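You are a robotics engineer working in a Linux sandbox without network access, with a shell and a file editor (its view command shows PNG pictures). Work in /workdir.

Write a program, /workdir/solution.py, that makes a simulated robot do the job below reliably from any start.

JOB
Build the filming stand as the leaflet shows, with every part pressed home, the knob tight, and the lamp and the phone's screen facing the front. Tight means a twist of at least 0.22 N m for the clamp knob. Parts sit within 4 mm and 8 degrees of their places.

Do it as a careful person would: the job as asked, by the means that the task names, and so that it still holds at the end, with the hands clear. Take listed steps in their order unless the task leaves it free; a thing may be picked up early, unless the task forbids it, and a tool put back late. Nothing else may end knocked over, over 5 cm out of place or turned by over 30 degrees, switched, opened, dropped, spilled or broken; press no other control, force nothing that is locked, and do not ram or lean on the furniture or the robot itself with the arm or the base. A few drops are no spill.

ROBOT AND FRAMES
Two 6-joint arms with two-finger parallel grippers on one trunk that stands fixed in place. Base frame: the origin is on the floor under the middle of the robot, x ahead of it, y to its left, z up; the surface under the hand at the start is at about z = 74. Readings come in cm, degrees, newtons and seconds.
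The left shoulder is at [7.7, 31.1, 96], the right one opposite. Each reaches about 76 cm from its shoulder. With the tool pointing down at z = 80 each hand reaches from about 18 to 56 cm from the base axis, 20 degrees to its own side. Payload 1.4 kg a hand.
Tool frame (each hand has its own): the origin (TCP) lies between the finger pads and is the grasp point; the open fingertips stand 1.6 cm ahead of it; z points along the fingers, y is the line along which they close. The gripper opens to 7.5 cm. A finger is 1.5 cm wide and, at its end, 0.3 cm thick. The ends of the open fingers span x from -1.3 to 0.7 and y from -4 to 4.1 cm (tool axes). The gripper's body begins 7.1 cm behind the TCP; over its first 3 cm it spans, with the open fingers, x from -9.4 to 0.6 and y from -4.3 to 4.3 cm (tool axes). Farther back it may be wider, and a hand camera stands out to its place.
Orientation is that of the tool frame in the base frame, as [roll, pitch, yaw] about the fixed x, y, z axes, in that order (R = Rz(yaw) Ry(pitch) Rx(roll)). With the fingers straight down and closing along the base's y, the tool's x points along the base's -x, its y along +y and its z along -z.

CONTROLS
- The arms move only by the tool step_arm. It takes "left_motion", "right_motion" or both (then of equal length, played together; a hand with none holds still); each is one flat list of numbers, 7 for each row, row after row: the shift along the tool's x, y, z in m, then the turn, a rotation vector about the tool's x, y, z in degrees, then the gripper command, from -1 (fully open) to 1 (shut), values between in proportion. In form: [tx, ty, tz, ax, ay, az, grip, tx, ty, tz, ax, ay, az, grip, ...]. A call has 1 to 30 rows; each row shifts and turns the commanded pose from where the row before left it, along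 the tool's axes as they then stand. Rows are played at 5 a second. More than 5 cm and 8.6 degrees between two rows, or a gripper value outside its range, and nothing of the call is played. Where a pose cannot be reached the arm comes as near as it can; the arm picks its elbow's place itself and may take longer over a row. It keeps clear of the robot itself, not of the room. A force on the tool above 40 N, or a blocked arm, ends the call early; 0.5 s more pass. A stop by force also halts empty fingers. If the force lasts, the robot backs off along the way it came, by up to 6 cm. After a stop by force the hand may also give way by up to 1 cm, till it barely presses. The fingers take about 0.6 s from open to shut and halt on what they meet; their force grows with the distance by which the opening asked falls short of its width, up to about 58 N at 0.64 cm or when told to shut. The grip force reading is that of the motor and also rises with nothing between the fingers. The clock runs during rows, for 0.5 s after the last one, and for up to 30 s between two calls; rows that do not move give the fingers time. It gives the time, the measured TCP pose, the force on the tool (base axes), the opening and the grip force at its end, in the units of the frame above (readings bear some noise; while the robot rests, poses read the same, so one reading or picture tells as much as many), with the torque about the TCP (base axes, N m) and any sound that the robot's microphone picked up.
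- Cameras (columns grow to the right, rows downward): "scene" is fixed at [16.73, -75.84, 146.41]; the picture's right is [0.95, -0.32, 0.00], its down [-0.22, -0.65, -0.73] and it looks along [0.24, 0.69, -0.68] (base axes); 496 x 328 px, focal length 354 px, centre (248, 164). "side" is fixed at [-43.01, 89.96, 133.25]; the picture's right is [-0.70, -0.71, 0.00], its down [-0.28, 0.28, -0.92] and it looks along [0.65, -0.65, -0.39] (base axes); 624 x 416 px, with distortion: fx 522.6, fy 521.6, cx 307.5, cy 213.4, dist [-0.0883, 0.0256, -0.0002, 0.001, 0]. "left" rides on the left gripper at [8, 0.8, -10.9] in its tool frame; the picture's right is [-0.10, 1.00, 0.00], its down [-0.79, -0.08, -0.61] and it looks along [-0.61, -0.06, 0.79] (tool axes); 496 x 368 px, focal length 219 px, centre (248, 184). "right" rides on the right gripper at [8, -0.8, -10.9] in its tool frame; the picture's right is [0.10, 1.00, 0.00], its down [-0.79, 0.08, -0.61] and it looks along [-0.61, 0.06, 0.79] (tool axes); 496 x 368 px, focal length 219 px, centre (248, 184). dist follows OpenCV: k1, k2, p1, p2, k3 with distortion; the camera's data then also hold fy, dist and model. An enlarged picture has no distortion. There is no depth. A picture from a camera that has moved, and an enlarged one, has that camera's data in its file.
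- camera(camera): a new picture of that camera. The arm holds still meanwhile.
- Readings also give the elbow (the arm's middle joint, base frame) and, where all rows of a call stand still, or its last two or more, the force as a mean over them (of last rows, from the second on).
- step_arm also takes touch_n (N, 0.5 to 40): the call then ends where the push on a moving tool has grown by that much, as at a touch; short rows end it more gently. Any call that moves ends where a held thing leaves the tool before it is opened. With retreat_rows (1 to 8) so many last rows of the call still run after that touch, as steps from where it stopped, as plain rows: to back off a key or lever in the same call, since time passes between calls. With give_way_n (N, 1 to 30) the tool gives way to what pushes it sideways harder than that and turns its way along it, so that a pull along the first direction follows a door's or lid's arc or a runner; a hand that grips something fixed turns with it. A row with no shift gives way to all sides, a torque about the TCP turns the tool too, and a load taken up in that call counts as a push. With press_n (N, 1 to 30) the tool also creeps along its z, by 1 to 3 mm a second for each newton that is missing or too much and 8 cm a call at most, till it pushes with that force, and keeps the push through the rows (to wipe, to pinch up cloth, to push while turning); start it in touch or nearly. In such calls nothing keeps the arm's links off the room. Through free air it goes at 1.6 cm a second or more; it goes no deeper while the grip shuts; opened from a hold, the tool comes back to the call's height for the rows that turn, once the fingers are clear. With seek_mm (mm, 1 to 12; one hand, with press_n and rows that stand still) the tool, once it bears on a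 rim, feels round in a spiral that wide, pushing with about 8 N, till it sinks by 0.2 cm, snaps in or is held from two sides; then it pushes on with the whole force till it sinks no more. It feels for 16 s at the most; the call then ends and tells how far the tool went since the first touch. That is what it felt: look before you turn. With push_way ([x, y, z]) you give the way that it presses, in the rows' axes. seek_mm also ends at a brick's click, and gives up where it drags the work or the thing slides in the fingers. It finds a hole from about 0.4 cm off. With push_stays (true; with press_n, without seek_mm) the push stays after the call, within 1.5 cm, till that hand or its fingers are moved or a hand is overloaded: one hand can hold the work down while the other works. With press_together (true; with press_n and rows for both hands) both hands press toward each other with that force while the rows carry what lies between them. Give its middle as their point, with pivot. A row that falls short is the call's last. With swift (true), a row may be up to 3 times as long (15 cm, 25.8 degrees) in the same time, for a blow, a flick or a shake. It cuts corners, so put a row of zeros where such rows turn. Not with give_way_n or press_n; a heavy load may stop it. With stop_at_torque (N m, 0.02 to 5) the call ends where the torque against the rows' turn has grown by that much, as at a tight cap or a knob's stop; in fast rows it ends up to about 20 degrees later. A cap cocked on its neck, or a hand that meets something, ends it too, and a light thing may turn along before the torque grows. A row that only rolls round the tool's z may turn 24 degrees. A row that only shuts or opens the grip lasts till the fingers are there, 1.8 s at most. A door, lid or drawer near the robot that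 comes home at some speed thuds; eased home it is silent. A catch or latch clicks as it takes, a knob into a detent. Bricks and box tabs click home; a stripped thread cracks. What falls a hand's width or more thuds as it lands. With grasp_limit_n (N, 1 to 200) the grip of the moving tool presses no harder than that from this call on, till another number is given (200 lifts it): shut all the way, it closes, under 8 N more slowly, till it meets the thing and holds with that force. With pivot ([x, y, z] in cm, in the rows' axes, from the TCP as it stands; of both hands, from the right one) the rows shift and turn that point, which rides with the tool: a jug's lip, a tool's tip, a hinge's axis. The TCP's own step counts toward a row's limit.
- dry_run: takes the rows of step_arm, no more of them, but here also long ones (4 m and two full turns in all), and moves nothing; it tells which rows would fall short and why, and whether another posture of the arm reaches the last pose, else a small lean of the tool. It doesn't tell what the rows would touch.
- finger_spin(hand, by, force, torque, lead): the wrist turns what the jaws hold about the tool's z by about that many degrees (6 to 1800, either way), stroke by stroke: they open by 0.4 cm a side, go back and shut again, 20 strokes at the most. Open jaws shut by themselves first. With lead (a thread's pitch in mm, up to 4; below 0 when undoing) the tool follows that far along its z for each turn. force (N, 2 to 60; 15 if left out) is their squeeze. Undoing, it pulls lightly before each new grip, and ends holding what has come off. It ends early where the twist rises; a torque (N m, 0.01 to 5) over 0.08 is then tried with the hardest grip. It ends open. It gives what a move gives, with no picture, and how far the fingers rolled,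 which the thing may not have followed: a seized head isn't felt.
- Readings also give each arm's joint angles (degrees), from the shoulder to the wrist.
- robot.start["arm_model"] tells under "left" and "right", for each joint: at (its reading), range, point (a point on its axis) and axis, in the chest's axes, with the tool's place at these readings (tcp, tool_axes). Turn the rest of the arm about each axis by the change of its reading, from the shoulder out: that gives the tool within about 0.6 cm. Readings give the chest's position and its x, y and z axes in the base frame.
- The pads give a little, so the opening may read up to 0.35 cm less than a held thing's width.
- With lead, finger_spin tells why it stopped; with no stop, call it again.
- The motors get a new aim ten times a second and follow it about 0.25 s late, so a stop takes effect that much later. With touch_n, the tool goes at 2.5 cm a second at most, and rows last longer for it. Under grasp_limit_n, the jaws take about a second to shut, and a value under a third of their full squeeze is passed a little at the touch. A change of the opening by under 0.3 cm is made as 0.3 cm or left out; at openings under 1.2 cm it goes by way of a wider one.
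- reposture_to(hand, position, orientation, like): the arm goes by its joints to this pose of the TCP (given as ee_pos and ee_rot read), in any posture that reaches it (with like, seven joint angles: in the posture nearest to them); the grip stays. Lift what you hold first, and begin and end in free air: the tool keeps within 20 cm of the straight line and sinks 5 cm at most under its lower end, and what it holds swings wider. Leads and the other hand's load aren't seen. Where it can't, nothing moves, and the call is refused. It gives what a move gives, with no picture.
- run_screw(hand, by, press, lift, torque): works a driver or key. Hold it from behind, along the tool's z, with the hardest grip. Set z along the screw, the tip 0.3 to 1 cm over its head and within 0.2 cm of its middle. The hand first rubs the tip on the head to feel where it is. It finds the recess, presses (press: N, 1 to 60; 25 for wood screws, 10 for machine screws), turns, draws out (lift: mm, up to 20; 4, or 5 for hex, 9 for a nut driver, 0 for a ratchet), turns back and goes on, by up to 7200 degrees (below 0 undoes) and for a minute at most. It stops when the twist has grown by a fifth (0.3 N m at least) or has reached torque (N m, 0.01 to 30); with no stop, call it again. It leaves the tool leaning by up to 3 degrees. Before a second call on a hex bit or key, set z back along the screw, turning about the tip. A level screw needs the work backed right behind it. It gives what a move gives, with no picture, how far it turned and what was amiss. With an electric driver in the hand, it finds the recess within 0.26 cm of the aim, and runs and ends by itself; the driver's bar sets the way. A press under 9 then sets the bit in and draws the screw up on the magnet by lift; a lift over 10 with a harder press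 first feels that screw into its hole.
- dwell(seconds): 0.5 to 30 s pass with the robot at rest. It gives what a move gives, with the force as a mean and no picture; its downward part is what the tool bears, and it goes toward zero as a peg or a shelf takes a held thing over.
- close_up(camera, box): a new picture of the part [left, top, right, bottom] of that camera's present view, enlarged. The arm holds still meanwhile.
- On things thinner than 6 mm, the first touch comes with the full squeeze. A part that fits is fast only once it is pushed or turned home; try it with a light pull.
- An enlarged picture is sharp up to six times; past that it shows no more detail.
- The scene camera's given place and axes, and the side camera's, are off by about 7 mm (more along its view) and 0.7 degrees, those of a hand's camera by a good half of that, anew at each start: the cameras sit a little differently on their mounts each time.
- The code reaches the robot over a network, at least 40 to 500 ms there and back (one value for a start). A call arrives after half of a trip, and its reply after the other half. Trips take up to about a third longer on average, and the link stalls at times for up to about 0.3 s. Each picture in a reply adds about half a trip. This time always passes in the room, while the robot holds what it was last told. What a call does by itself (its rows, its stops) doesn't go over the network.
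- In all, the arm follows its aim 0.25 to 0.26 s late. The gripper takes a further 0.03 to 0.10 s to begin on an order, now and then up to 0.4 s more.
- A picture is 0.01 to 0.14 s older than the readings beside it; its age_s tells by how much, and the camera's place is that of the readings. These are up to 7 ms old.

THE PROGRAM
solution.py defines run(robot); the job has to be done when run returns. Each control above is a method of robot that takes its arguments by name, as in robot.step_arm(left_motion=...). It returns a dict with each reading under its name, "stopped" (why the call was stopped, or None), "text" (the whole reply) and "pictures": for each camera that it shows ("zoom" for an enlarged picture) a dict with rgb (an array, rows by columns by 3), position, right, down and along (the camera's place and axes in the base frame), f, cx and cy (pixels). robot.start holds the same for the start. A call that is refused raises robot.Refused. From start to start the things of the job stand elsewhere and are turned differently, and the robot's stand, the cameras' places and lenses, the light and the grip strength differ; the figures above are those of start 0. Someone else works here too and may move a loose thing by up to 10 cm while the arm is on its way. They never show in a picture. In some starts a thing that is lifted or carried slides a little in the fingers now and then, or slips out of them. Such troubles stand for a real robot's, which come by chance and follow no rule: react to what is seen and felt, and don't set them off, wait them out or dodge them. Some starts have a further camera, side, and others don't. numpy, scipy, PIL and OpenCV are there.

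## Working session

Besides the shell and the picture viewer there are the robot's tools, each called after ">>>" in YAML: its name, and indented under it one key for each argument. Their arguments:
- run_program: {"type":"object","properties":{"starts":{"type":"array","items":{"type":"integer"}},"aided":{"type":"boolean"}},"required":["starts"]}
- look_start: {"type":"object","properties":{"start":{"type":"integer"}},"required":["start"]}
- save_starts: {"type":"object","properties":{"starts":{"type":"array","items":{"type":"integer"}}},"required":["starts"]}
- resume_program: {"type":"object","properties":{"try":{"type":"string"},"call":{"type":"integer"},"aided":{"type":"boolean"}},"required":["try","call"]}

Start 0 reads:
t: 0.0
left_ee_pos: [26.21, 46.21, 96.15]
left_ee_rot: [179.9, -0.9, -179.4]
left_ft_force: [0.8, 0.2, -0.7]
left_ft_torque: [0.05, 0.04, -0.01]
left_width: 7.51
left_gripper_force: 0.1
left_joint angles: [-33.1, 5.8, 0.0, 102.9, 72.1, 90.6, -32.5]
left_elbow: [9.9, 32.49, 122.29]
right_ee_pos: [29.37, -16.23, 102.94]
right_ee_rot: [-179.8, 0.6, -179.5]
right_ft_force: [0.6, -0.1, -0.1]
right_ft_torque: [0.02, -0.01, 0.01]
right_width: 7.51
right_gripper_force: 0.0
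right_joint angles: [26.7, 8.9, 0.0, 83.6, 87.1, 90.5, 26.2]
right_elbow: [11.39, -27.29, 122.11]
chest position: [0.0, 0.02, 96.01]
chest axes: [[1.0, 0.0, 0.0], [0.0, 1.0, 0.0], [0.0, 0.0, 1.0]]
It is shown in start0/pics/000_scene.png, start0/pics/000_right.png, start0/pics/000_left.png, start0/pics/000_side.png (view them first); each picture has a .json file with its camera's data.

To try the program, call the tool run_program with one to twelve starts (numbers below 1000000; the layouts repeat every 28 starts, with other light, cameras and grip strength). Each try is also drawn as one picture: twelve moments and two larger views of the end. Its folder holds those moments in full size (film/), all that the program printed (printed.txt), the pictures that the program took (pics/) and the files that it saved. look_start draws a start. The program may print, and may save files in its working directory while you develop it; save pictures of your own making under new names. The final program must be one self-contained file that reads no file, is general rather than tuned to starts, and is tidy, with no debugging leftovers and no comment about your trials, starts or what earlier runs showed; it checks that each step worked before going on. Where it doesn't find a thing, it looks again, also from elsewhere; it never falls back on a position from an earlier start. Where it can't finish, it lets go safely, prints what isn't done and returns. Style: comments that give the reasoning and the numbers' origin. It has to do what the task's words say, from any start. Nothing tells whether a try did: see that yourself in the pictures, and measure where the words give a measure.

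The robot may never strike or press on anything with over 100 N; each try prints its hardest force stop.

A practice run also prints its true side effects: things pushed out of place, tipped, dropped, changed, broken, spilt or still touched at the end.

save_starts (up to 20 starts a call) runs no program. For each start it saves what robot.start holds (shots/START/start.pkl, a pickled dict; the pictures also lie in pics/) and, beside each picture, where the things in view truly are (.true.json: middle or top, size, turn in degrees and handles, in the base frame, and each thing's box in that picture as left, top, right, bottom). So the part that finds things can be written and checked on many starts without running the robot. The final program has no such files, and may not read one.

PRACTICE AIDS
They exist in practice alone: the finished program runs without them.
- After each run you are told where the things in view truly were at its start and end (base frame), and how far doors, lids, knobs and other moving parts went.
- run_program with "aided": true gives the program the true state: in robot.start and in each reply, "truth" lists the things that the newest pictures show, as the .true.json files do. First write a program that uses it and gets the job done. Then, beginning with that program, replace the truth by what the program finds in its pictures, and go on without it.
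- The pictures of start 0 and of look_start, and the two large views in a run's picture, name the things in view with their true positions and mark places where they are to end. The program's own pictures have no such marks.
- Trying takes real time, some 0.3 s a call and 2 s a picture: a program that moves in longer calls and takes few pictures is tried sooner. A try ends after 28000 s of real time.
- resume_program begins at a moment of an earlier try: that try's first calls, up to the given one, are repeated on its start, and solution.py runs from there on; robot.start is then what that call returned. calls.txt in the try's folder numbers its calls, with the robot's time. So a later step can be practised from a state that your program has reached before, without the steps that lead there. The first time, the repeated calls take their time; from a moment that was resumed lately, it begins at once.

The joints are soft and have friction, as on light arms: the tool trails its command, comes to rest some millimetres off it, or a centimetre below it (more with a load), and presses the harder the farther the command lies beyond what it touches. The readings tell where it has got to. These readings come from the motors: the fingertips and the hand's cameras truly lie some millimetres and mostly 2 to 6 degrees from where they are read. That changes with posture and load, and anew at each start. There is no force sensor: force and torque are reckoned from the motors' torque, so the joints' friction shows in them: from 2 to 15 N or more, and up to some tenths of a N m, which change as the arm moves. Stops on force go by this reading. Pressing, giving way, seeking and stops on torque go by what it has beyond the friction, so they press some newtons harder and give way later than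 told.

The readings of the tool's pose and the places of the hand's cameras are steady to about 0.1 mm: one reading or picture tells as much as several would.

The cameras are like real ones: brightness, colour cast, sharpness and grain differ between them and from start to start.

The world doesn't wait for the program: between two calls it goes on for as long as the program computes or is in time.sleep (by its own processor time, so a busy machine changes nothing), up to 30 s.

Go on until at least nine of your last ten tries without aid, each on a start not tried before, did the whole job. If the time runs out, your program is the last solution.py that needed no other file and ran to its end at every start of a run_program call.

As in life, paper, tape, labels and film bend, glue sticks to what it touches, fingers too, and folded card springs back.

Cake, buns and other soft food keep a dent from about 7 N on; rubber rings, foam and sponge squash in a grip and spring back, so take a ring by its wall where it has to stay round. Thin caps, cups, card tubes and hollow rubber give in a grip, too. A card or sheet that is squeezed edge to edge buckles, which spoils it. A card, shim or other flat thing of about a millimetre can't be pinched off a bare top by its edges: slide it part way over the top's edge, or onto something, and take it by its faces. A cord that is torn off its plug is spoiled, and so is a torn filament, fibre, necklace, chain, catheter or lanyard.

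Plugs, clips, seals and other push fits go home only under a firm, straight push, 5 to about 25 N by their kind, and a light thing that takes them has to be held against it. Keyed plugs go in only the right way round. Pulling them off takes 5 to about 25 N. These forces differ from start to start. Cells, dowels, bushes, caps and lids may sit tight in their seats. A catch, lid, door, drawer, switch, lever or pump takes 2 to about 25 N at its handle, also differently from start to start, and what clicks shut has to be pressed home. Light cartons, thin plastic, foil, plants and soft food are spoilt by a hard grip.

```bash
cd /workdir; ls -laR . | head -50; cat start0/pics/*.json; nproc; free -g; python3 -V; pip list 2>/dev/null
```

```text
.:
total 16
drwxr-xr-x  4 agent agent 4096 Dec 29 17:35 .
drwxr-xr-x 22 root  root  4096 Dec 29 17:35 ..
drwxr-xr-x  2 agent agent 4096 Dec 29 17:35 pics
drwxr-xr-x  3 agent agent 4096 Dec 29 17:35 start0

./pics:
total 8
drwxr-xr-x 2 agent agent 4096 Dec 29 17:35 .
drwxr-xr-x 4 agent agent 4096 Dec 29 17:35 ..

./start0:
total 12
drwxr-xr-x 3 agent agent 4096 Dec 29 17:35 .
drwxr-xr-x 4 agent agent 4096 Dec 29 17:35 ..
drwxr-xr-x 2 agent agent 4096 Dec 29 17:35 pics

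./start0/pics:
total 1196
drwxr-xr-x 2 agent agent   4096 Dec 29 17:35 .
drwxr-xr-x 3 agent agent   4096 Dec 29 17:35 ..
-rw-r--r-- 1 agent agent    196 Jan  1  1970 000_left.json
-rw-r--r-- 1 agent agent 239190 Jan  1  1970 000_left.png
-rw-r--r-- 1 agent agent    197 Jan  1  1970 000_right.json
-rw-r--r-- 1 agent agent 303766 Jan  1  1970 000_right.png
-rw-r--r-- 1 agent agent    197 Jan  1  1970 000_scene.json
-rw-r--r-- 1 agent agent 279506 Jan  1  1970 000_scene.png
-rw-r--r-- 1 agent agent    276 Jan  1  1970 000_side.json
-rw-r--r-- 1 agent agent 365479 Jan  1  1970 000_side.png
{"position": [18.38, 46.88, 107.22], "right": [0.0866, 0.9963, 0.0016], "down": [0.7976, -0.0703, 0.5991], "along": [0.5969, -0.0506, -0.8007], "f": 219.4, "cx": 248.0, "cy": 184.0, "age_s": 0.04}{"position": [21.33, -16.98, 113.87], "right": [-0.1063, 0.9943, -0.0045], "down": [0.7793, 0.086, 0.6206], "along": [0.6175, 0.0624, -0.7841], "f": 219.4, "cx": 248.0, "cy": 184.0, "age_s": 0.032}{"position": [16.73, -75.84, 146.41], "right": [0.9458, -0.3248, 0.0], "down": [-0.2218, -0.6459, -0.7305], "along": [0.2372, 0.6909, -0.6829], "f": 354.1, "cx": 248.0, "cy": 164.0, "age_s": 0.022}{"position": [-43.01, 89.96, 133.25], "right": [-0.7046, -0.7096, 0.0], "down": [-0.2799, 0.2779, -0.9189], "along": [0.6521, -0.6475, -0.3944], "f": 522.6, "cx": 307.5, "cy": 213.4, "fy": 521.6, "dist": [-0.0883, 0.0256, -0.0002, 0.001, 0], "model": "radial", "age_s": 0.043}2
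               total        used        free      shared  buff/cache   available
Mem:               3           0           3           0           0           3
Swap:              0           0           0
Python 3.13.15
```

View /workdir/start0/pics/000_scene.png

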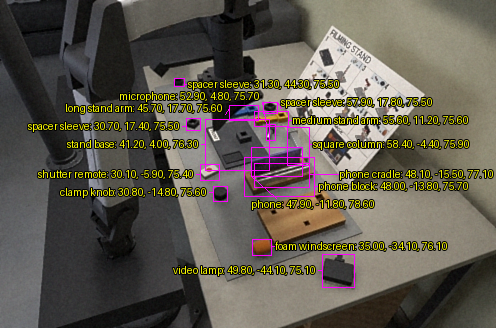

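View /workdir/start0/pics/000_right.png

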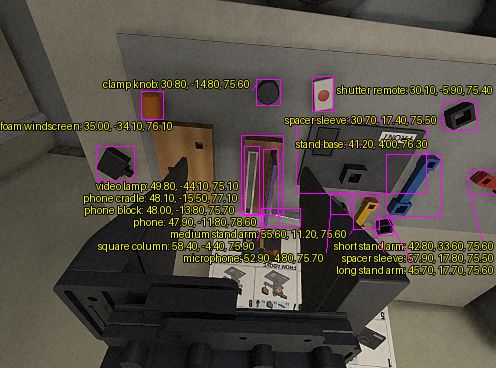

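View /workdir/start0/pics/000_left.png

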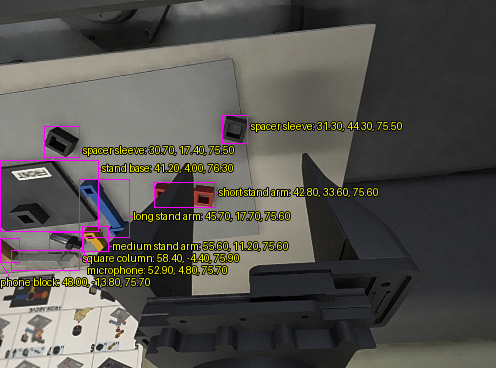

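View /workdir/start0/pics/000_side.png

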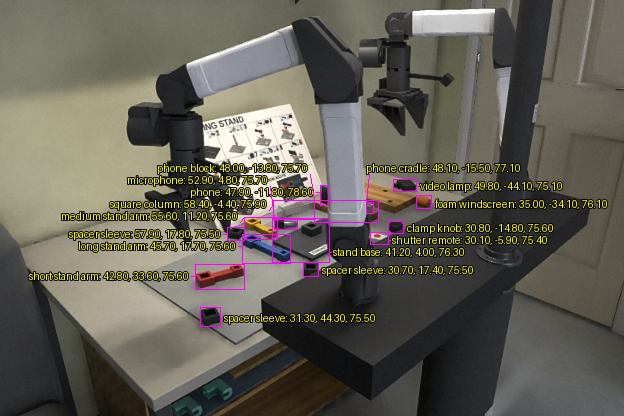

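>>> save_starts:
  starts: [0,1,2,3,4,5,6,7,8,9,10,11,12,13]

```text
shots/0: start.pkl, pics/000_scene.true.json, pics/000_right.true.json, pics/000_left.true.json, pics/000_side.true.json
shots/1: start.pkl, pics/000_scene.true.json, pics/000_right.true.json, pics/000_left.true.json, pics/000_side.true.json
shots/2: start.pkl, pics/000_scene.true.json, pics/000_right.true.json, pics/000_left.true.json, pics/000_side.true.json
shots/3: start.pkl, pics/000_scene.true.json, pics/000_right.true.json, pics/000_left.true.json, pics/000_side.true.json
shots/4: start.pkl, pics/000_scene.true.json, pics/000_right.true.json, pics/000_left.true.json, pics/000_side.true.json
shots/5: start.pkl, pics/000_scene.true.json, pics/000_right.true.json, pics/000_left.true.json, pics/000_side.true.json
shots/6: start.pkl, pics/000_scene.true.json, pics/000_right.true.json, pics/000_left.true.json, pics/000_side.true.json
shots/7: start.pkl, pics/000_scene.true.json, pics/000_right.true.json, pics/000_left.true.json, pics/000_side.true.json
shots/8: start.pkl, pics/000_scene.true.json, pics/000_right.true.json, pics/000_left.true.json, pics/000_side.true.json
shots/9: start.pkl, pics/000_scene.true.json, pics/000_right.true.json, pics/000_left.true.json, pics/000_side.true.json
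shots/10: start.pkl, pics/000_scene.true.json, pics/000_right.true.json, pics/000_left.true.json, pics/000_side.true.json
shots/11: start.pkl, pics/000_scene.true.json, pics/000_right.true.json, pics/000_left.true.json, pics/000_side.true.json
shots/12: start.pkl, pics/000_scene.true.json, pics/000_right.true.json, pics/000_left.true.json, pics/000_side.true.json
shots/13: start.pkl, pics/000_scene.true.json, pics/000_right.true.json, pics/000_left.true.json, pics/000_side.true.json
```

```bash
cd /workdir; python3 -c "
import numpy, scipy, cv2, PIL
print(numpy.__version__, scipy.__version__, cv2.__version__, PIL.__version__)
"; python3 -c "import matplotlib" ; python3 -c "import torch"; python3 -c "import sklearn"; which gcc g++ cc; ls shots/0 shots/0/pics; cat shots/0/pics/*scene*.true.json
```

```text
2.3.5 1.16.1 4.12.0 12.3.0
shots/0:
pics
start.pkl

shots/0/pics:
000_left.json
000_left.png
000_left.true.json
000_right.json
000_right.png
000_right.true.json
000_scene.json
000_scene.png
000_scene.true.json
000_side.json
000_side.png
000_side.true.json
{"time_s": 0.0, "things": [{"name": "stand base", "centre": [41.2, 4.0, 76.3], "size": [20.0, 14.0, 3.4], "yaw": -88.0, "tilt": 0, "foot_top_z": [74.6, 78.0], "box": [205, 119, 269, 170]}, {"name": "spacer sleeve", "centre": [30.7, 17.4, 75.5], "size": [3.2, 3.2, 1.8], "yaw": 132.0, "tilt": 0, "foot_top_z": [74.6, 76.4], "box": [186, 118, 200, 130]}, {"name": "short stand arm", "centre": [42.8, 33.6, 75.6], "size": [10.4, 3.4, 2.0], "yaw": 75.0, "tilt": 0, "foot_top_z": [74.6, 76.6]}, {"name": "spacer sleeve", "centre": [57.9, 17.8, 75.5], "size": [3.2, 3.2, 1.8], "yaw": -154.0, "tilt": 0, "foot_top_z": [74.6, 76.4], "box": [263, 102, 277, 113]}, {"name": "long stand arm", "centre": [45.7, 17.7, 75.6], "size": [14.4,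 3.4, 2.0], "yaw": -178.0, "tilt": 0, "foot_top_z": [74.6, 76.6], "box": [229, 105, 258, 120]}, {"name": "spacer sleeve", "centre": [31.3, 44.3, 75.5], "size": [3.2, 3.2, 1.8], "yaw": -21.0, "tilt": 0, "foot_top_z": [74.6, 76.4], "box": [174, 78, 184, 86]}, {"name": "medium stand arm", "centre": [55.6, 11.2, 75.6], "size": [3.4, 10.9, 2.0], "yaw": -93.0, "tilt": 0, "foot_top_z": [74.6, 76.6], "box": [254, 111, 288, 126]}, {"name": "phone", "centre": [47.9, -11.8, 78.6], "size": [14.8, 0.9, 7.1], "yaw": -178.0, "tilt": 0, "foot_top_z": [75.1, 82.2], "box": [251, 147, 302, 176]}, {"name": "shutter remote", "centre": [30.1, -5.9, 75.4], "size": [3.0, 4.8, 1.6], "yaw": 109.0, "tilt": 0, "foot_top_z": [74.6, 76.2], "box": [200, 164, 219, 180]}, {"name": "square column", "centre": [58.4, -4.4, 75.9], "size": [3.2, 3.2, 15.6], "yaw": -95.0, "tilt": 93, "foot_top_z": [73.9, 77.9], "box": [287, 127, 309, 165]}, {"name": "clamp knob", "centre": [30.8, -14.8, 75.6], "size": [3.6, 3.6, 2.0], "yaw": 2.0, "tilt": 0, "foot_top_z": [74.6, 76.6], "box": [213, 186, 227, 201]}, {"name": "microphone", "centre": [52.9, 4.8, 75.7], "size": [2.2, 2.2, 6.1], "yaw": -126.0, "tilt": 95, "foot_top_z": [74.3, 77.0], "box": [266, 124, 275, 140]}, {"name": "foam windscreen", "centre": [35.0, -34.1, 76.1], "size": [3.1, 3.1, 4.0], "yaw": -1.0, "tilt": 89, "foot_top_z": [74.5, 77.7], "box": [252, 239, 271, 255]}, {"name": "video lamp", "centre": [49.8, -44.1, 75.1], "size": [6.4, 2.2, 6.6], "yaw": -35.0, "tilt": 91, "foot_top_z": [73.9, 76.2], "box": [322, 254, 354, 287]}, {"name": "phone cradle", "centre": [48.1, -15.5, 77.1], "size": [15.6, 1.8, 3.4], "yaw": 2.0, "tilt": 0, "foot_top_z": [75.4, 78.8], "box": [254, 163, 309, 187]}, {"name": "phone block", "centre": [48.0, -13.8, 75.7], "size": [7.0, 18.0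, 2.2], "yaw": -88.0, "tilt": 0, "foot_top_z": [74.6, 76.8], "box": [244, 157, 314, 196]}]}Traceback (most recent call last):
  File "<string>", line 1, in <module>
    import matplotlib
ModuleNotFoundError: No module named 'matplotlib'
Traceback (most recent call last):
  File "<string>", line 1, in <module>
    import torch
ModuleNotFoundError: No module named 'torch'
Traceback (most recent call last):
  File "<string>", line 1, in <module>
    import sklearn
ModuleNotFoundError: No module named 'sklearn'
which: no gcc in (/usr/local/sbin:/usr/local/bin:/usr/sbin:/usr/bin:/sbin:/bin)
which: no g++ in (/usr/local/sbin:/usr/local/bin:/usr/sbin:/usr/bin:/sbin:/bin)
which: no cc in (/usr/local/sbin:/usr/local/bin:/usr/sbin:/usr/bin:/sbin:/bin)
```

>>> save_starts:
  starts: [14,15,16,17,18,19,20,21,22,23,24,25,26,27]

```text
shots/14: start.pkl, pics/000_scene.true.json, pics/000_right.true.json, pics/000_left.true.json, pics/000_side.true.json
shots/15: start.pkl, pics/000_scene.true.json, pics/000_right.true.json, pics/000_left.true.json, pics/000_side.true.json
shots/16: start.pkl, pics/000_scene.true.json, pics/000_right.true.json, pics/000_left.true.json, pics/000_side.true.json
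shots/17: start.pkl, pics/000_scene.true.json, pics/000_right.true.json, pics/000_left.true.json, pics/000_side.true.json
shots/18: start.pkl, pics/000_scene.true.json, pics/000_right.true.json, pics/000_left.true.json, pics/000_side.true.json
shots/19: start.pkl, pics/000_scene.true.json, pics/000_right.true.json, pics/000_left.true.json, pics/000_side.true.json
shots/20: start.pkl, pics/000_scene.true.json, pics/000_right.true.json, pics/000_left.true.json, pics/000_side.true.json
shots/21: start.pkl, pics/000_scene.true.json, pics/000_right.true.json, pics/000_left.true.json, pics/000_side.true.json
shots/22: start.pkl, pics/000_scene.true.json, pics/000_right.true.json, pics/000_left.true.json, pics/000_side.true.json
shots/23: start.pkl, pics/000_scene.true.json, pics/000_right.true.json, pics/000_left.true.json, pics/000_side.true.json
shots/24: start.pkl, pics/000_scene.true.json, pics/000_right.true.json, pics/000_left.true.json, pics/000_side.true.json
shots/25: start.pkl, pics/000_scene.true.json, pics/000_right.true.json, pics/000_left.true.json, pics/000_side.true.json
shots/26: start.pkl, pics/000_scene.true.json, pics/000_right.true.json, pics/000_left.true.json, pics/000_side.true.json
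shots/27: start.pkl, pics/000_scene.true.json, pics/000_right.true.json, pics/000_left.true.json, pics/000_side.true.json
```

```bash
cd /workdir; python3 -c "
import pickle
s=pickle.load(open('shots/0/start.pkl','rb'))
for k,v in s.items():
    if k=='pictures':
        for c,p in v.items(): print(c,{a:(b if a!='rgb' else b.shape) for a,b in p.items()})
    else: print(k,v)
"
mkdir -p v; python3 -c "
import cv2,numpy as np
ims=[cv2.imread(f'shots/0/pics/000_{c}.png') for c in ['scene','right','left']]
for c,i in zip(['scene','right','left'],ims): cv2.imwrite(f'v/s0_{c}.png',cv2.resize(i,None,fx=3,fy=3,interpolation=cv2.INTER_CUBIC))
"
```

```text
stopped None
text t: 0.0
left_ee_pos: [26.21, 46.21, 96.15]
left_ee_rot: [179.9, -0.9, -179.4]
left_ft_force: [0.8, 0.2, -0.7]
left_ft_torque: [0.05, 0.04, -0.01]
left_width: 7.51
left_gripper_force: 0.1
left_joint angles: [-33.1, 5.8, 0.0, 102.9, 72.1, 90.6, -32.5]
left_elbow: [9.9, 32.49, 122.29]
right_ee_pos: [29.37, -16.23, 102.94]
right_ee_rot: [-179.8, 0.6, -179.5]
right_ft_force: [0.6, -0.1, -0.1]
right_ft_torque: [0.02, -0.01, 0.01]
right_width: 7.51
right_gripper_force: 0.0
right_joint angles: [26.7, 8.9, 0.0, 83.6, 87.1, 90.5, 26.2]
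right_elbow: [11.39, -27.29, 122.11]
chest position: [0.0, 0.02, 96.01]
chest axes: [[1.0, 0.0, 0.0], [0.0, 1.0, 0.0], [0.0, 0.0, 1.0]]
t 0.0
left_ee_pos [26.21, 46.21, 96.15]
left_ee_rot [179.9, -0.9, -179.4]
left_ft_force [0.8, 0.2, -0.7]
left_ft_torque [0.05, 0.04, -0.01]
left_width 7.51
left_gripper_force 0.1
left_joint angles [-33.1, 5.8, 0.0, 102.9, 72.1, 90.6, -32.5]
left_elbow [9.9, 32.49, 122.29]
right_ee_pos [29.37, -16.23, 102.94]
right_ee_rot [-179.8, 0.6, -179.5]
right_ft_force [0.6, -0.1, -0.1]
right_ft_torque [0.02, -0.01, 0.01]
right_width 7.51
right_gripper_force 0.0
right_joint angles [26.7, 8.9, 0.0, 83.6, 87.1, 90.5, 26.2]
right_elbow [11.39, -27.29, 122.11]
chest position [0.0, 0.02, 96.01]
chest axes [[1.0, 0.0, 0.0], [0.0, 1.0, 0.0], [0.0, 0.0, 1.0]]
scene {'position': array([ 16.73, -75.84, 146.41]), 'right': array([ 0.9458, -0.3248,  0.    ]), 'down': array([-0.2218, -0.6459, -0.7305]), 'along': array([ 0.2372,  0.6909, -0.6829]), 'f': 354.1, 'cx': 248.0, 'cy': 164.0, 'age_s': 0.022, 'rgb': (328, 496, 3)}
right {'position': array([ 21.33, -16.98, 113.87]), 'right': array([-0.1063,  0.9943, -0.0045]), 'down': array([0.7793, 0.086 , 0.6206]), 'along': array([ 0.6175,  0.0624, -0.7841]), 'f': 219.4, 'cx': 248.0, 'cy': 184.0, 'age_s': 0.032, 'rgb': (368, 496, 3)}
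left {'position': array([ 18.38,  46.88, 107.22]), 'right': array([0.0866, 0.9963, 0.0016]), 'down': array([ 0.7976, -0.0703,  0.5991]), 'along': array([ 0.5969, -0.0506, -0.8007]), 'f': 219.4, 'cx': 248.0, 'cy': 184.0, 'age_s': 0.04, 'rgb': (368, 496, 3)}
side {'position': array([-43.01,  89.96, 133.25]), 'right': array([-0.7046, -0.7096,  0.    ]), 'down': array([-0.2799,  0.2779, -0.9189]), 'along': array([ 0.6521, -0.6475, -0.3944]), 'f': 522.6, 'cx': 307.5, 'cy': 213.4, 'fy': 521.6, 'dist': array([-0.0883,  0.0256, -0.0002,  0.001 ,  0.    ]), 'model': 'radial', 'age_s': 0.043, 'rgb': (416, 624, 3)}
arm_model {'left': {'at': [-33.12, 5.77, 0.0, 102.89, 72.05, 90.61, -32.54], 'range': [[-148.0, 173.0], [-88.0, 118.0], [0.0, 0.0], [2.0, 175.0], [-88.0, 88.0], [2.0, 178.0], [-118.0, 118.0]], 'point': [[6.0, 30.0, -4.09], [7.68, 31.09, 0.0], [7.68, 31.09, 0.0], [9.9, 32.54, 26.27], [30.95, 46.27, 24.11], [34.18, 48.38, 16.66], [30.81, 46.23, 13.18]], 'axis': [[0.0, 0.0, -1.0], [-0.5463, 0.8376, 0.0], [0.0, 0.0, 0.0], [-0.5463, 0.8376, 0.0], [-0.5463, 0.8376, 0.0], [0.8375, 0.5463, -0.0126], [0.0164, -0.002, 0.9999]], 'slides': [False, False, False, False, False, False, False], 'tcp': [26.2, 46.21, 0.15], 'tool_axes': [[-0.9998, -0.0099, 0.0164], [-0.0099, 1.0, 0.0022], [-0.0164, 0.002, -0.9999]]}, 'right': {'at': [26.67, 8.9, 0.0, 83.61, 87.05, 90.49, 26.21], 'range': [[-148.0, 173.0], [-88.0, 118.0], [0.0, 0.0], [2.0, 175.0], [-88.0, 88.0], [2.0, 178.0], [-118.0, 118.0]], 'point': [[6.0, -30.0, -4.09], [7.79, -29.1, 0.0], [7.79, -29.1, 0.0], [11.43, -27.27, 26.08], [33.54, -16.17, 31.01], [37.12, -14.37, 23.64], [33.63, -16.16, 20.08]], 'axis': [[0.0, 0.0, 1.0], [-0.4488, 0.8936, 0.0], [0.0, 0.0, 0.0], [-0.4488, 0.8936, 0.0], [-0.4488, 0.8936, 0.0], [-0.8936, -0.4488,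 -0.0078], [0.0108, -0.0042, -0.9999]], 'slides': [False, False, False, False, False, False, False], 'tcp': [29.37, -16.25, 6.93], 'tool_axes': [[-0.9999, -0.008, -0.0108], [-0.008, 1.0, -0.0043], [0.0108, -0.0042, -0.9999]]}}
```

View /workdir/v/s0_scene.png

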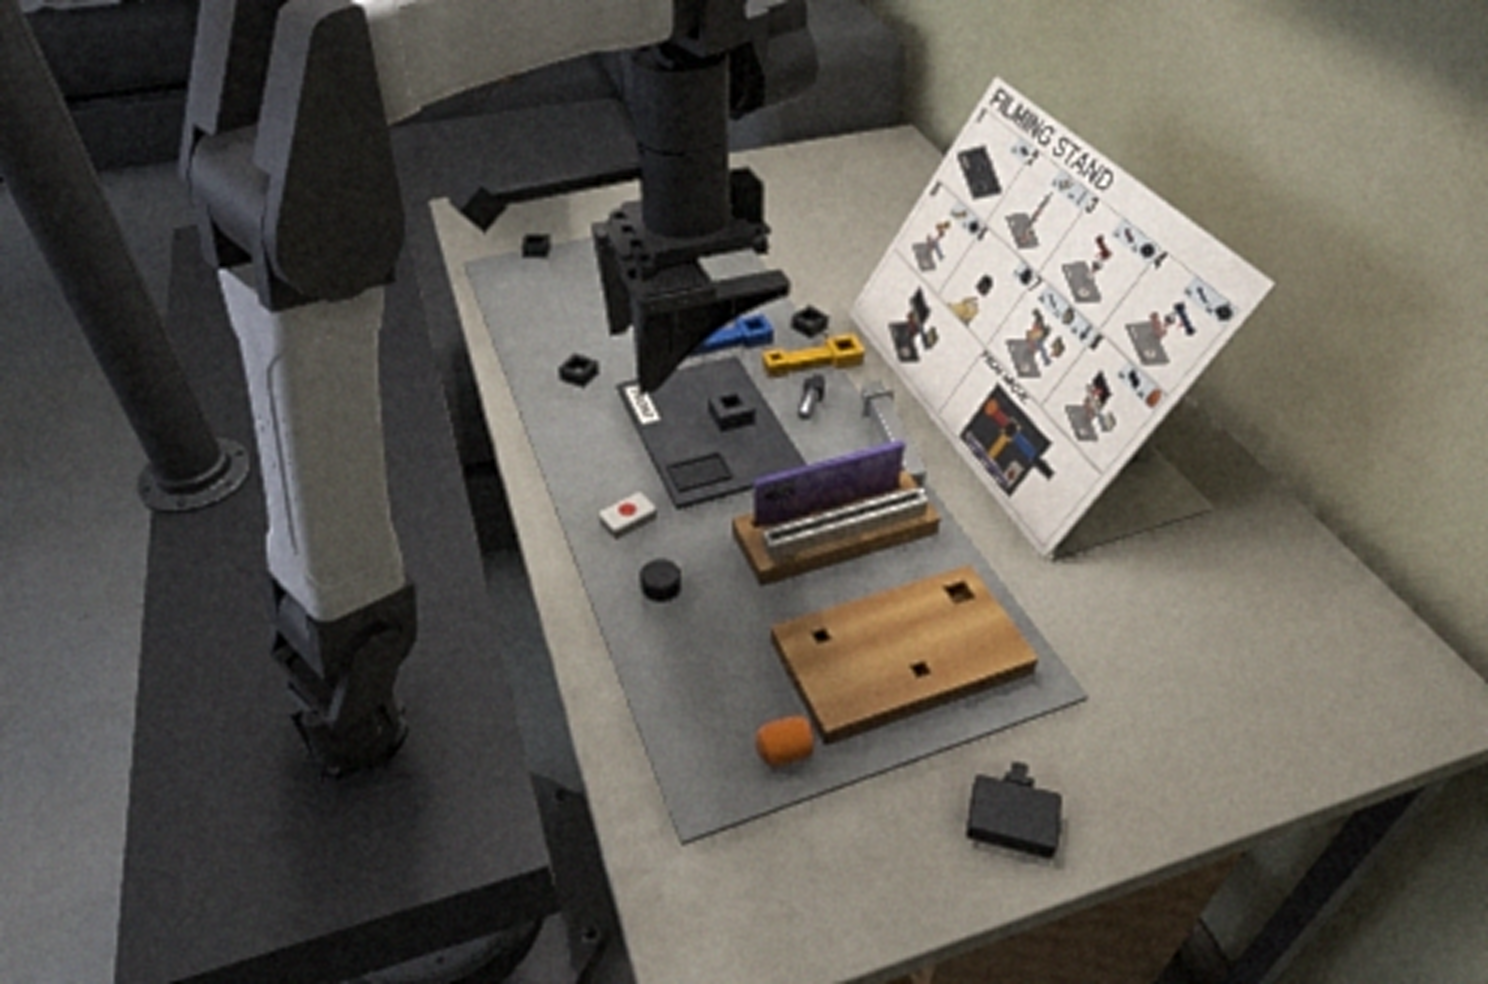

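View /workdir/v/s0_right.png

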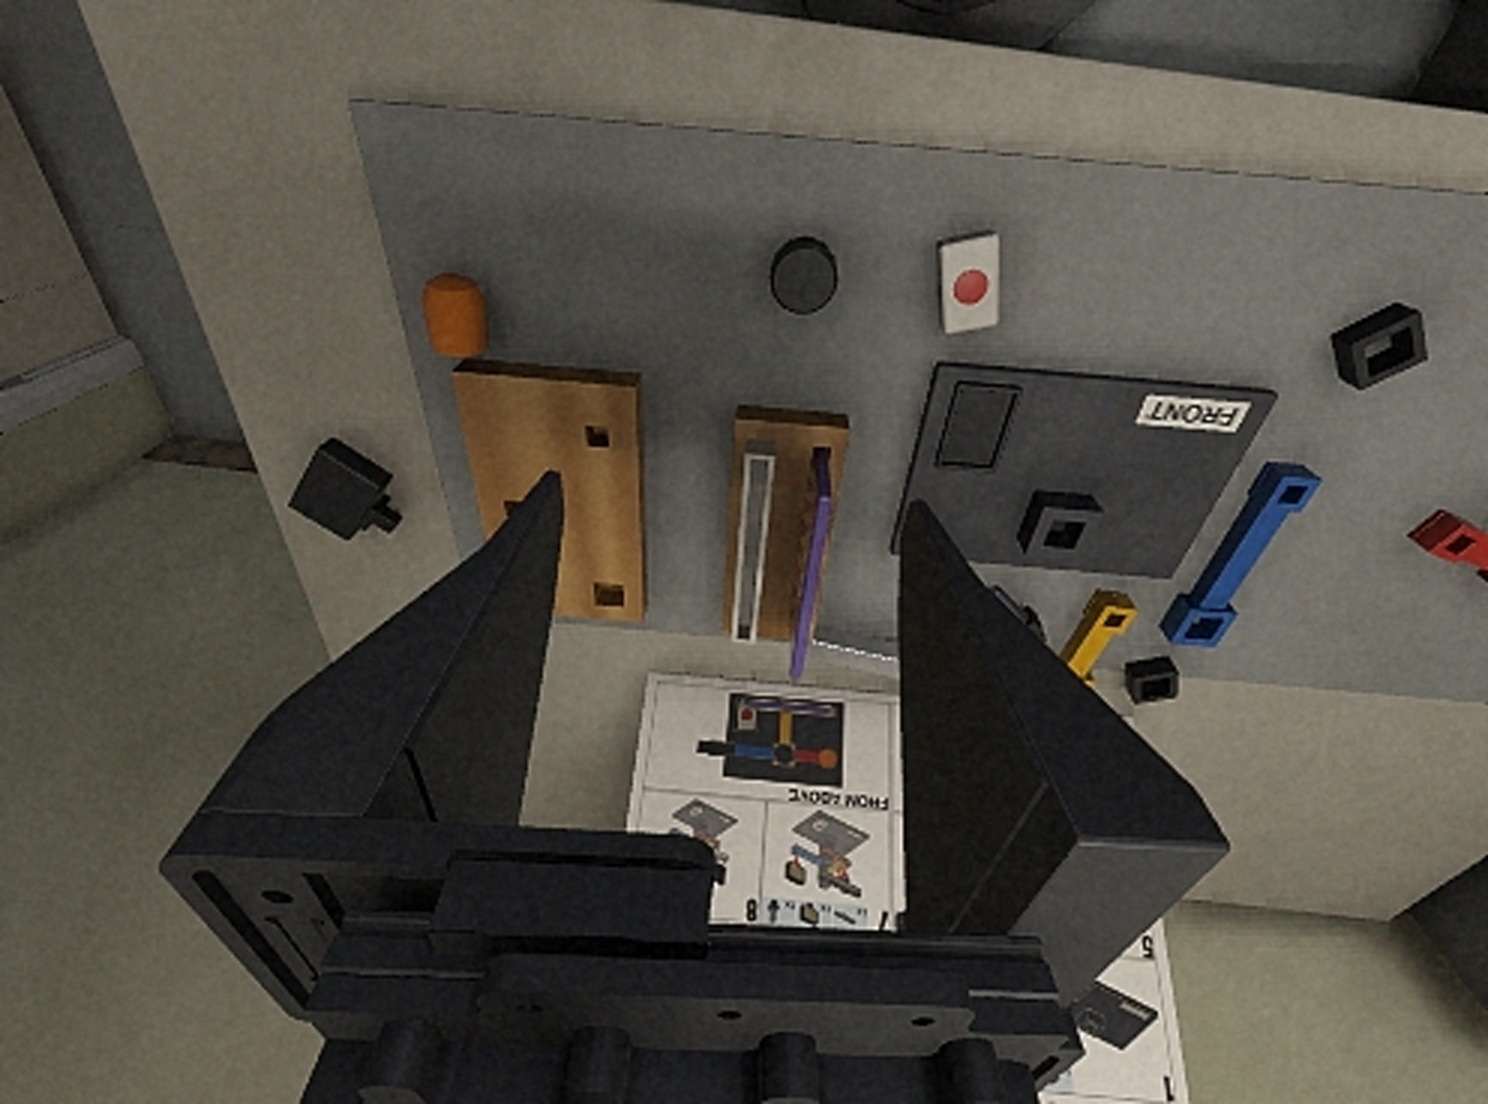

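```bash
cd /workdir; cat > tl.py <<'E'
import json,glob,sys
def truth(s):
    th={}
    for c in ['scene','right','left','side']:
        try: d=json.load(open(f'shots/{s}/pics/000_{c}.true.json'))
        except FileNotFoundError: continue
        for t in d['things']:
            th[(t['name'],tuple(t['centre']))]=t
    return list(th.values())
if __name__=='__main__':
  for s in map(int,sys.argv[1:]):
    print('start',s)
    for t in sorted(truth(s),key=lambda t:t['name']):
        print('  ',{k:v for k,v in t.items() if k!='box'})
E
python3 tl.py 0 1 2 3
```

```text
start 0
   {'name': 'clamp knob', 'centre': [30.8, -14.8, 75.6], 'size': [3.6, 3.6, 2.0], 'yaw': 2.0, 'tilt': 0, 'foot_top_z': [74.6, 76.6]}
   {'name': 'foam windscreen', 'centre': [35.0, -34.1, 76.1], 'size': [3.1, 3.1, 4.0], 'yaw': -1.0, 'tilt': 89, 'foot_top_z': [74.5, 77.7]}
   {'name': 'long stand arm', 'centre': [45.7, 17.7, 75.6], 'size': [14.4, 3.4, 2.0], 'yaw': -178.0, 'tilt': 0, 'foot_top_z': [74.6, 76.6]}
   {'name': 'medium stand arm', 'centre': [55.6, 11.2, 75.6], 'size': [3.4, 10.9, 2.0], 'yaw': -93.0, 'tilt': 0, 'foot_top_z': [74.6, 76.6]}
   {'name': 'microphone', 'centre': [52.9, 4.8, 75.7], 'size': [2.2, 2.2, 6.1], 'yaw': -126.0, 'tilt': 95, 'foot_top_z': [74.3, 77.0]}
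   {'name': 'phone', 'centre': [47.9, -11.8, 78.6], 'size': [14.8, 0.9, 7.1], 'yaw': -178.0, 'tilt': 0, 'foot_top_z': [75.1, 82.2]}
   {'name': 'phone block', 'centre': [48.0, -13.8, 75.7], 'size': [7.0, 18.0, 2.2], 'yaw': -88.0, 'tilt': 0, 'foot_top_z': [74.6, 76.8]}
   {'name': 'phone cradle', 'centre': [48.1, -15.5, 77.1], 'size': [15.6, 1.8, 3.4], 'yaw': 2.0, 'tilt': 0, 'foot_top_z': [75.4, 78.8]}
   {'name': 'short stand arm', 'centre': [42.8, 33.6, 75.6], 'size': [10.4, 3.4, 2.0], 'yaw': 75.0, 'tilt': 0, 'foot_top_z': [74.6, 76.6]}
   {'name': 'shutter remote', 'centre': [30.1, -5.9, 75.4], 'size': [3.0, 4.8, 1.6], 'yaw': 109.0, 'tilt': 0, 'foot_top_z': [74.6, 76.2]}
   {'name': 'spacer sleeve', 'centre': [30.7, 17.4, 75.5], 'size': [3.2, 3.2, 1.8], 'yaw': 132.0, 'tilt': 0, 'foot_top_z': [74.6, 76.4]}
   {'name': 'spacer sleeve', 'centre': [57.9, 17.8, 75.5], 'size': [3.2, 3.2, 1.8], 'yaw': -154.0, 'tilt': 0, 'foot_top_z': [74.6, 76.4]}
   {'name': 'spacer sleeve', 'centre': [31.3, 44.3, 75.5], 'size': [3.2, 3.2, 1.8], 'yaw': -21.0, 'tilt': 0, 'foot_top_z': [74.6, 76.4]}
   {'name': 'square column', 'centre': [58.4, -4.4, 75.9], 'size': [3.2, 3.2, 15.6], 'yaw': -95.0, 'tilt': 93, 'foot_top_z': [73.9, 77.9]}
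   {'name': 'stand base', 'centre': [41.2, 4.0, 76.3], 'size': [20.0, 14.0, 3.4], 'yaw': -88.0, 'tilt': 0, 'foot_top_z': [74.6, 78.0]}
   {'name': 'video lamp', 'centre': [49.8, -44.1, 75.1], 'size': [6.4, 2.2, 6.6], 'yaw': -35.0, 'tilt': 91, 'foot_top_z': [73.9, 76.2]}
start 1
   {'name': 'clamp knob', 'centre': [39.7, -16.1, 75.6], 'size': [3.6, 3.6, 2.0], 'yaw': 1.0, 'tilt': 0, 'foot_top_z': [74.6, 76.6]}
   {'name': 'foam windscreen', 'centre': [32.5, 4.6, 76.0], 'size': [3.1, 3.1, 4.0], 'yaw': -140.0, 'tilt': 74, 'foot_top_z': [73.5, 78.4]}
   {'name': 'long stand arm', 'centre': [64.6, 34.5, 75.6], 'size': [14.4, 3.4, 2.0], 'yaw': -179.0, 'tilt': 0, 'foot_top_z': [74.6, 76.6]}
   {'name': 'medium stand arm', 'centre': [46.9, 18.9, 75.6], 'size': [3.4, 10.9, 2.0], 'yaw': 75.0, 'tilt': 0, 'foot_top_z': [74.6, 76.6]}
   {'name': 'microphone', 'centre': [48.8, -40.0, 75.7], 'size': [2.2, 2.2, 6.1], 'yaw': -167.0, 'tilt': 95, 'foot_top_z': [74.3, 77.0]}
   {'name': 'parts block', 'centre': [55.8, -31.9, 75.7], 'size': [11.0, 19.0, 2.2], 'yaw': -89.0, 'tilt': 0, 'foot_top_z': [74.6, 76.8]}
   {'name': 'phone', 'centre': [56.7, -14.9, 78.6], 'size': [14.8, 0.9, 7.1], 'yaw': -179.0, 'tilt': 0, 'foot_top_z': [75.1, 82.2]}
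   {'name': 'phone cradle', 'centre': [49.6, -9.0, 75.5], 'size': [15.6, 1.8, 3.4], 'yaw': 14.0, 'tilt': 90, 'foot_top_z': [74.6, 76.4]}
   {'name': 'short stand arm', 'centre': [60.3, 24.4, 75.6], 'size': [10.4, 3.4, 2.0], 'yaw': -119.0, 'tilt': 0, 'foot_top_z': [74.6, 76.6]}
   {'name': 'shutter remote', 'centre': [35.2, -1.4, 75.4], 'size': [3.0, 4.8, 1.6], 'yaw': 137.0, 'tilt': 0, 'foot_top_z': [74.6, 76.2]}
   {'name': 'spacer sleeve', 'centre': [36.5, 40.2, 75.5], 'size': [3.2, 3.2, 1.8], 'yaw': -28.0, 'tilt': 0, 'foot_top_z': [74.6, 76.4]}
   {'name': 'spacer sleeve', 'centre': [50.6, 39.2, 75.5], 'size': [3.2, 3.2, 1.8], 'yaw': -26.0, 'tilt': 0, 'foot_top_z': [74.6, 76.4]}
   {'name': 'spacer sleeve', 'centre': [41.8, 31.2, 75.5], 'size': [3.2, 3.2, 1.8], 'yaw': -63.0, 'tilt': 0, 'foot_top_z': [74.6, 76.4]}
   {'name': 'square column', 'centre': [40.9, -36.8, 75.9], 'size': [3.2, 3.2, 15.6], 'yaw': -64.0, 'tilt': 93, 'foot_top_z': [73.8, 77.9]}
   {'name': 'stand base', 'centre': [52.9, 4.0, 76.3], 'size': [20.0, 14.0, 3.4], 'yaw': 3.0, 'tilt': 0, 'foot_top_z': [74.6, 78.0]}
   {'name': 'video lamp', 'centre': [56.8, -41.6, 75.5], 'size': [6.4, 2.2, 6.6], 'yaw': 20.0, 'tilt': 98, 'foot_top_z': [73.9, 77.2]}
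start 2
   {'name': 'clamp knob', 'centre': [38.0, -8.2, 75.6], 'size': [3.6, 3.6, 2.0], 'yaw': 92.0, 'tilt': 0, 'foot_top_z': [74.6, 76.6]}
   {'name': 'foam windscreen', 'centre': [28.8, -25.0, 76.1], 'size': [3.1, 3.1, 4.0], 'yaw': -106.0, 'tilt': 91, 'foot_top_z': [74.1, 78.0]}
   {'name': 'long stand arm', 'centre': [47.4, 36.6, 75.6], 'size': [14.4, 3.4, 2.0], 'yaw': -152.0, 'tilt': 0, 'foot_top_z': [74.6, 76.6]}
   {'name': 'medium stand arm', 'centre': [44.6, 48.4, 75.6], 'size': [3.4, 10.9, 2.0], 'yaw': -80.0, 'tilt': 0, 'foot_top_z': [74.6, 76.6]}
   {'name': 'microphone', 'centre': [32.3, 2.9, 75.7], 'size': [2.2, 2.2, 6.1], 'yaw': -76.0, 'tilt': 95, 'foot_top_z': [74.3, 77.0]}
   {'name': 'phone', 'centre': [52.1, -6.1, 78.6], 'size': [14.8, 0.9, 7.1], 'yaw': 179.0, 'tilt': 0, 'foot_top_z': [75.1, 82.2]}
   {'name': 'phone cradle', 'centre': [52.0, -9.9, 77.1], 'size': [15.6, 1.8, 3.4], 'yaw': -1.0, 'tilt': 0, 'foot_top_z': [75.4, 78.8]}
   {'name': 'short stand arm', 'centre': [35.3, 22.6, 75.6], 'size': [10.4, 3.4, 2.0], 'yaw': -21.0, 'tilt': 0, 'foot_top_z': [74.6, 76.6]}
   {'name': 'shutter remote', 'centre': [35.3, -18.5, 75.4], 'size': [3.0, 4.8, 1.6], 'yaw': 5.0, 'tilt': 0, 'foot_top_z': [74.6, 76.2]}
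   {'name': 'spacer sleeve', 'centre': [35.2, 42.8, 75.5], 'size': [3.2, 3.2, 1.8], 'yaw': -93.0, 'tilt': 0, 'foot_top_z': [74.6, 76.4]}
   {'name': 'spacer sleeve', 'centre': [60.7, 21.2, 75.5], 'size': [3.2, 3.2, 1.8], 'yaw': 2.0, 'tilt': 0, 'foot_top_z': [74.6, 76.4]}
   {'name': 'spacer sleeve', 'centre': [58.0, 33.8, 75.5], 'size': [3.2, 3.2, 1.8], 'yaw': -178.0, 'tilt': 0, 'foot_top_z': [74.6, 76.4]}
   {'name': 'square column', 'centre': [58.9, -15.5, 75.9], 'size': [3.2, 3.2, 15.6], 'yaw': -3.0, 'tilt': 93, 'foot_top_z': [73.8, 77.9]}
   {'name': 'stand base', 'centre': [55.2, 7.8, 76.3], 'size': [20.0, 14.0, 3.4], 'yaw': 165.0, 'tilt': 0, 'foot_top_z': [74.6, 78.0]}
   {'name': 'video lamp', 'centre': [53.5, -32.6, 75.5], 'size': [6.4, 2.2, 6.6], 'yaw': 178.0, 'tilt': 99, 'foot_top_z': [73.9, 77.2]}
   {'name': 'work board', 'centre': [46.3, 10.0, 74.3], 'size': [84.0, 35.0, 0.6], 'yaw': -91.0, 'tilt': 0, 'foot_top_z': [74.0, 74.6]}
start 3
   {'name': 'clamp knob', 'centre': [38.4, -10.9, 75.6], 'size': [3.6, 3.6, 2.0], 'yaw': -83.0, 'tilt': 0, 'foot_top_z': [74.6, 76.6]}
   {'name': 'foam windscreen', 'centre': [42.7, -17.7, 76.1], 'size': [3.1, 3.1, 4.0], 'yaw': -153.0, 'tilt': 89, 'foot_top_z': [74.4, 77.9]}
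   {'name': 'long stand arm', 'centre': [67.6, 16.5, 75.6], 'size': [14.4, 3.4, 2.0], 'yaw': -98.0, 'tilt': 0, 'foot_top_z': [74.6, 76.6]}
   {'name': 'medium stand arm', 'centre': [35.9, 17.3, 75.6], 'size': [3.4, 10.9, 2.0], 'yaw': -90.0, 'tilt': 0, 'foot_top_z': [74.6, 76.6]}
   {'name': 'microphone', 'centre': [63.2, -5.1, 75.7], 'size': [2.2, 2.2, 6.1], 'yaw': -32.0, 'tilt': 95, 'foot_top_z': [74.3, 77.0]}
   {'name': 'phone', 'centre': [56.7, -12.7, 78.6], 'size': [14.8, 0.9, 7.1], 'yaw': -180.0, 'tilt': 0, 'foot_top_z': [75.1, 82.2]}
   {'name': 'phone cradle', 'centre': [30.6, -16.1, 74.9], 'size': [15.6, 1.8, 3.4], 'yaw': 85.0, 'tilt': 90, 'foot_top_z': [74.0, 75.8]}
   {'name': 'short stand arm', 'centre': [43.1, 30.6, 75.6], 'size': [10.4, 3.4, 2.0], 'yaw': -162.0, 'tilt': 0, 'foot_top_z': [74.6, 76.6]}
   {'name': 'shutter remote', 'centre': [38.4, 0.3, 75.4], 'size': [3.0, 4.8, 1.6], 'yaw': -172.0, 'tilt': 0, 'foot_top_z': [74.6, 76.2]}
   {'name': 'spacer sleeve', 'centre': [41.6, 5.8, 75.5], 'size': [3.2, 3.2, 1.8], 'yaw': 179.0, 'tilt': 0, 'foot_top_z': [74.6, 76.4]}
   {'name': 'spacer sleeve', 'centre': [49.9, 43.8, 75.5], 'size': [3.2, 3.2, 1.8], 'yaw': 21.0, 'tilt': 0, 'foot_top_z': [74.6, 76.4]}
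   {'name': 'spacer sleeve', 'centre': [64.6, 36.9, 75.5], 'size': [3.2, 3.2, 1.8], 'yaw': -65.0, 'tilt': 0, 'foot_top_z': [74.6, 76.4]}
   {'name': 'square column', 'centre': [54.6, -5.4, 75.9], 'size': [3.2, 3.2, 15.6], 'yaw': 167.0, 'tilt': 93, 'foot_top_z': [73.9, 77.9]}
   {'name': 'stand base', 'centre': [51.7, 9.6, 76.3], 'size': [20.0, 14.0, 3.4], 'yaw': 90.0, 'tilt': 0, 'foot_top_z': [74.6, 78.0]}
   {'name': 'video lamp', 'centre': [55.2, -39.9, 75.5], 'size': [6.4, 2.2, 6.6], 'yaw': -3.0, 'tilt': 99, 'foot_top_z': [73.9, 77.1]}
   {'name': 'work board', 'centre': [50.5, 3.3, 74.3], 'size': [84.0, 35.0, 0.6], 'yaw': -90.0, 'tilt': 0, 'foot_top_z': [74.0, 74.6]}
```

```bash
cd /workdir; python3 - <<'E'
import cv2,numpy as np
for k in range(0,28,12):
    ims=[cv2.imread(f'shots/{s}/pics/000_scene.png') for s in range(k,min(k+12,28))]
    print([i.shape for i in ims])
    ims=[cv2.resize(i,(496,328)) for i in ims]
    for s,i in zip(range(k,28),ims): cv2.putText(i,str(s),(5,25),0,0.8,(0,255,255),2)
    while len(ims)%4: ims.append(ims[0]*0)
    cv2.imwrite(f'v/all{k}.png',np.vstack([np.hstack(ims[i:i+4]) for i in range(0,len(ims),4)]))
E
cat > solution.py <<'E'
def run(robot):
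    robot.close_up(camera="scene", box=[280,20,430,120])
    robot.close_up(camera="scene", box=[280,90,430,190])
    robot.close_up(camera="right", box=[200,215,320,310])
    r=robot.close_up(camera="left", box=[0,260,146,368])
    print(r['text'])
    print({k:v for k,v in r['pictures']['zoom'].items() if k!='rgb'}, r['pictures']['zoom']['rgb'].shape)
    print([k for k in dir(robot) if not k.startswith('_')])
E
```

```text
[(328, 496, 3), (328, 496, 3), (328, 496, 3), (328, 496, 3), (328, 496, 3), (328, 496, 3), (328, 496, 3), (328, 496, 3), (328, 496, 3), (328, 496, 3), (328, 496, 3), (328, 496, 3)]
[(328, 496, 3), (328, 496, 3), (328, 496, 3), (328, 496, 3), (328, 496, 3), (328, 496, 3), (328, 496, 3), (328, 496, 3), (328, 496, 3), (328, 496, 3), (328, 496, 3), (328, 496, 3)]
[(328, 496, 3), (328, 496, 3), (328, 496, 3), (328, 496, 3)]
```

>>> run_program:
  starts: [0]
  aided: true

```text
start 0: the program ran to its end; ended at 2 s after 4 calls; force stops 0; side effects: none; picture: runs/003_start0/film.png
truly, at the start (base frame, cm): stand base middle [41.2, 4.0, 76.3], turned -88.0 degrees; spacer sleeve middle [30.7, 17.4, 75.5], turned 132.0 degrees; short stand arm middle [42.8, 33.6, 75.6], turned 75.0 degrees; spacer sleeve middle [57.9, 17.8, 75.5], turned -154.0 degrees; long stand arm middle [45.7, 17.7, 75.6], turned -178.0 degrees; spacer sleeve middle [31.3, 44.3, 75.5], turned -21.0 degrees; medium stand arm middle [55.6, 11.2, 75.6], turned -93.0 degrees; phone middle [47.9, -11.8, 78.6], turned -178.0 degrees; shutter remote middle [30.1, -5.9, 75.4], turned 109.0 degrees; square column middle [58.4, -4.4, 75.9], turned -95.0 degrees; clamp knob middle [30.8, -14.8, 75.6], turned 2.0 degrees; microphone middle [52.9, 4.8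, 75.7], turned -126.0 degrees; foam windscreen middle [35.0, -34.1, 76.1], turned -1.0 degrees; video lamp middle [49.8, -44.1, 75.1], turned -35.0 degrees; phone cradle middle [48.1, -15.5, 77.1], turned 2.0 degrees; phone block middle [48.0, -13.8, 75.7], turned -88.0 degrees
truly, at the end (base frame, cm): stand base middle [41.2, 4.0, 76.3], turned -88.0 degrees; spacer sleeve middle [30.7, 17.4, 75.5], turned 132.0 degrees; short stand arm middle [42.8, 33.6, 75.6], turned 75.0 degrees; spacer sleeve middle [57.9, 17.8, 75.5], turned -154.0 degrees; long stand arm middle [45.7, 17.7, 75.6], turned -178.0 degrees; spacer sleeve middle [31.3, 44.3, 75.5], turned -21.0 degrees; medium stand arm middle [55.6, 11.2, 75.6], turned -93.0 degrees; phone middle [47.9, -11.8, 78.6], turned -178.0 degrees; shutter remote middle [30.1, -5.9, 75.4], turned 109.0 degrees; square column middle [58.4, -4.4, 75.9], turned -95.0 degrees; clamp knob middle [30.8, -14.8, 75.6], turned 2.0 degrees; microphone middle [52.9, 4.8, 75.7], turned -126.0 degrees; foam windscreen middle [35.0, -34.1, 76.1], turned -1.0 degrees; video lamp middle [49.8, -44.1, 75.1], turned -35.0 degrees; phone cradle middle [48.1, -15.5, 77.1], turned 2.0 degrees; phone block middle [48.0, -13.8, 75.7], turned -88.0 degrees
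3.40 times; it has an f, cx and cy of its own
{'position': array([ 18.38,  46.87, 107.22]), 'right': array([0.0867, 0.9962, 0.0017]), 'down': array([ 0.7977, -0.0704,  0.5989]), 'along': array([ 0.5967, -0.0506, -0.8008]), 'f': 745.4, 'cx': 842.5, 'cy': -257.1, 'age_s': 0.043} (368, 496, 3)
['Refused', 'start']
```

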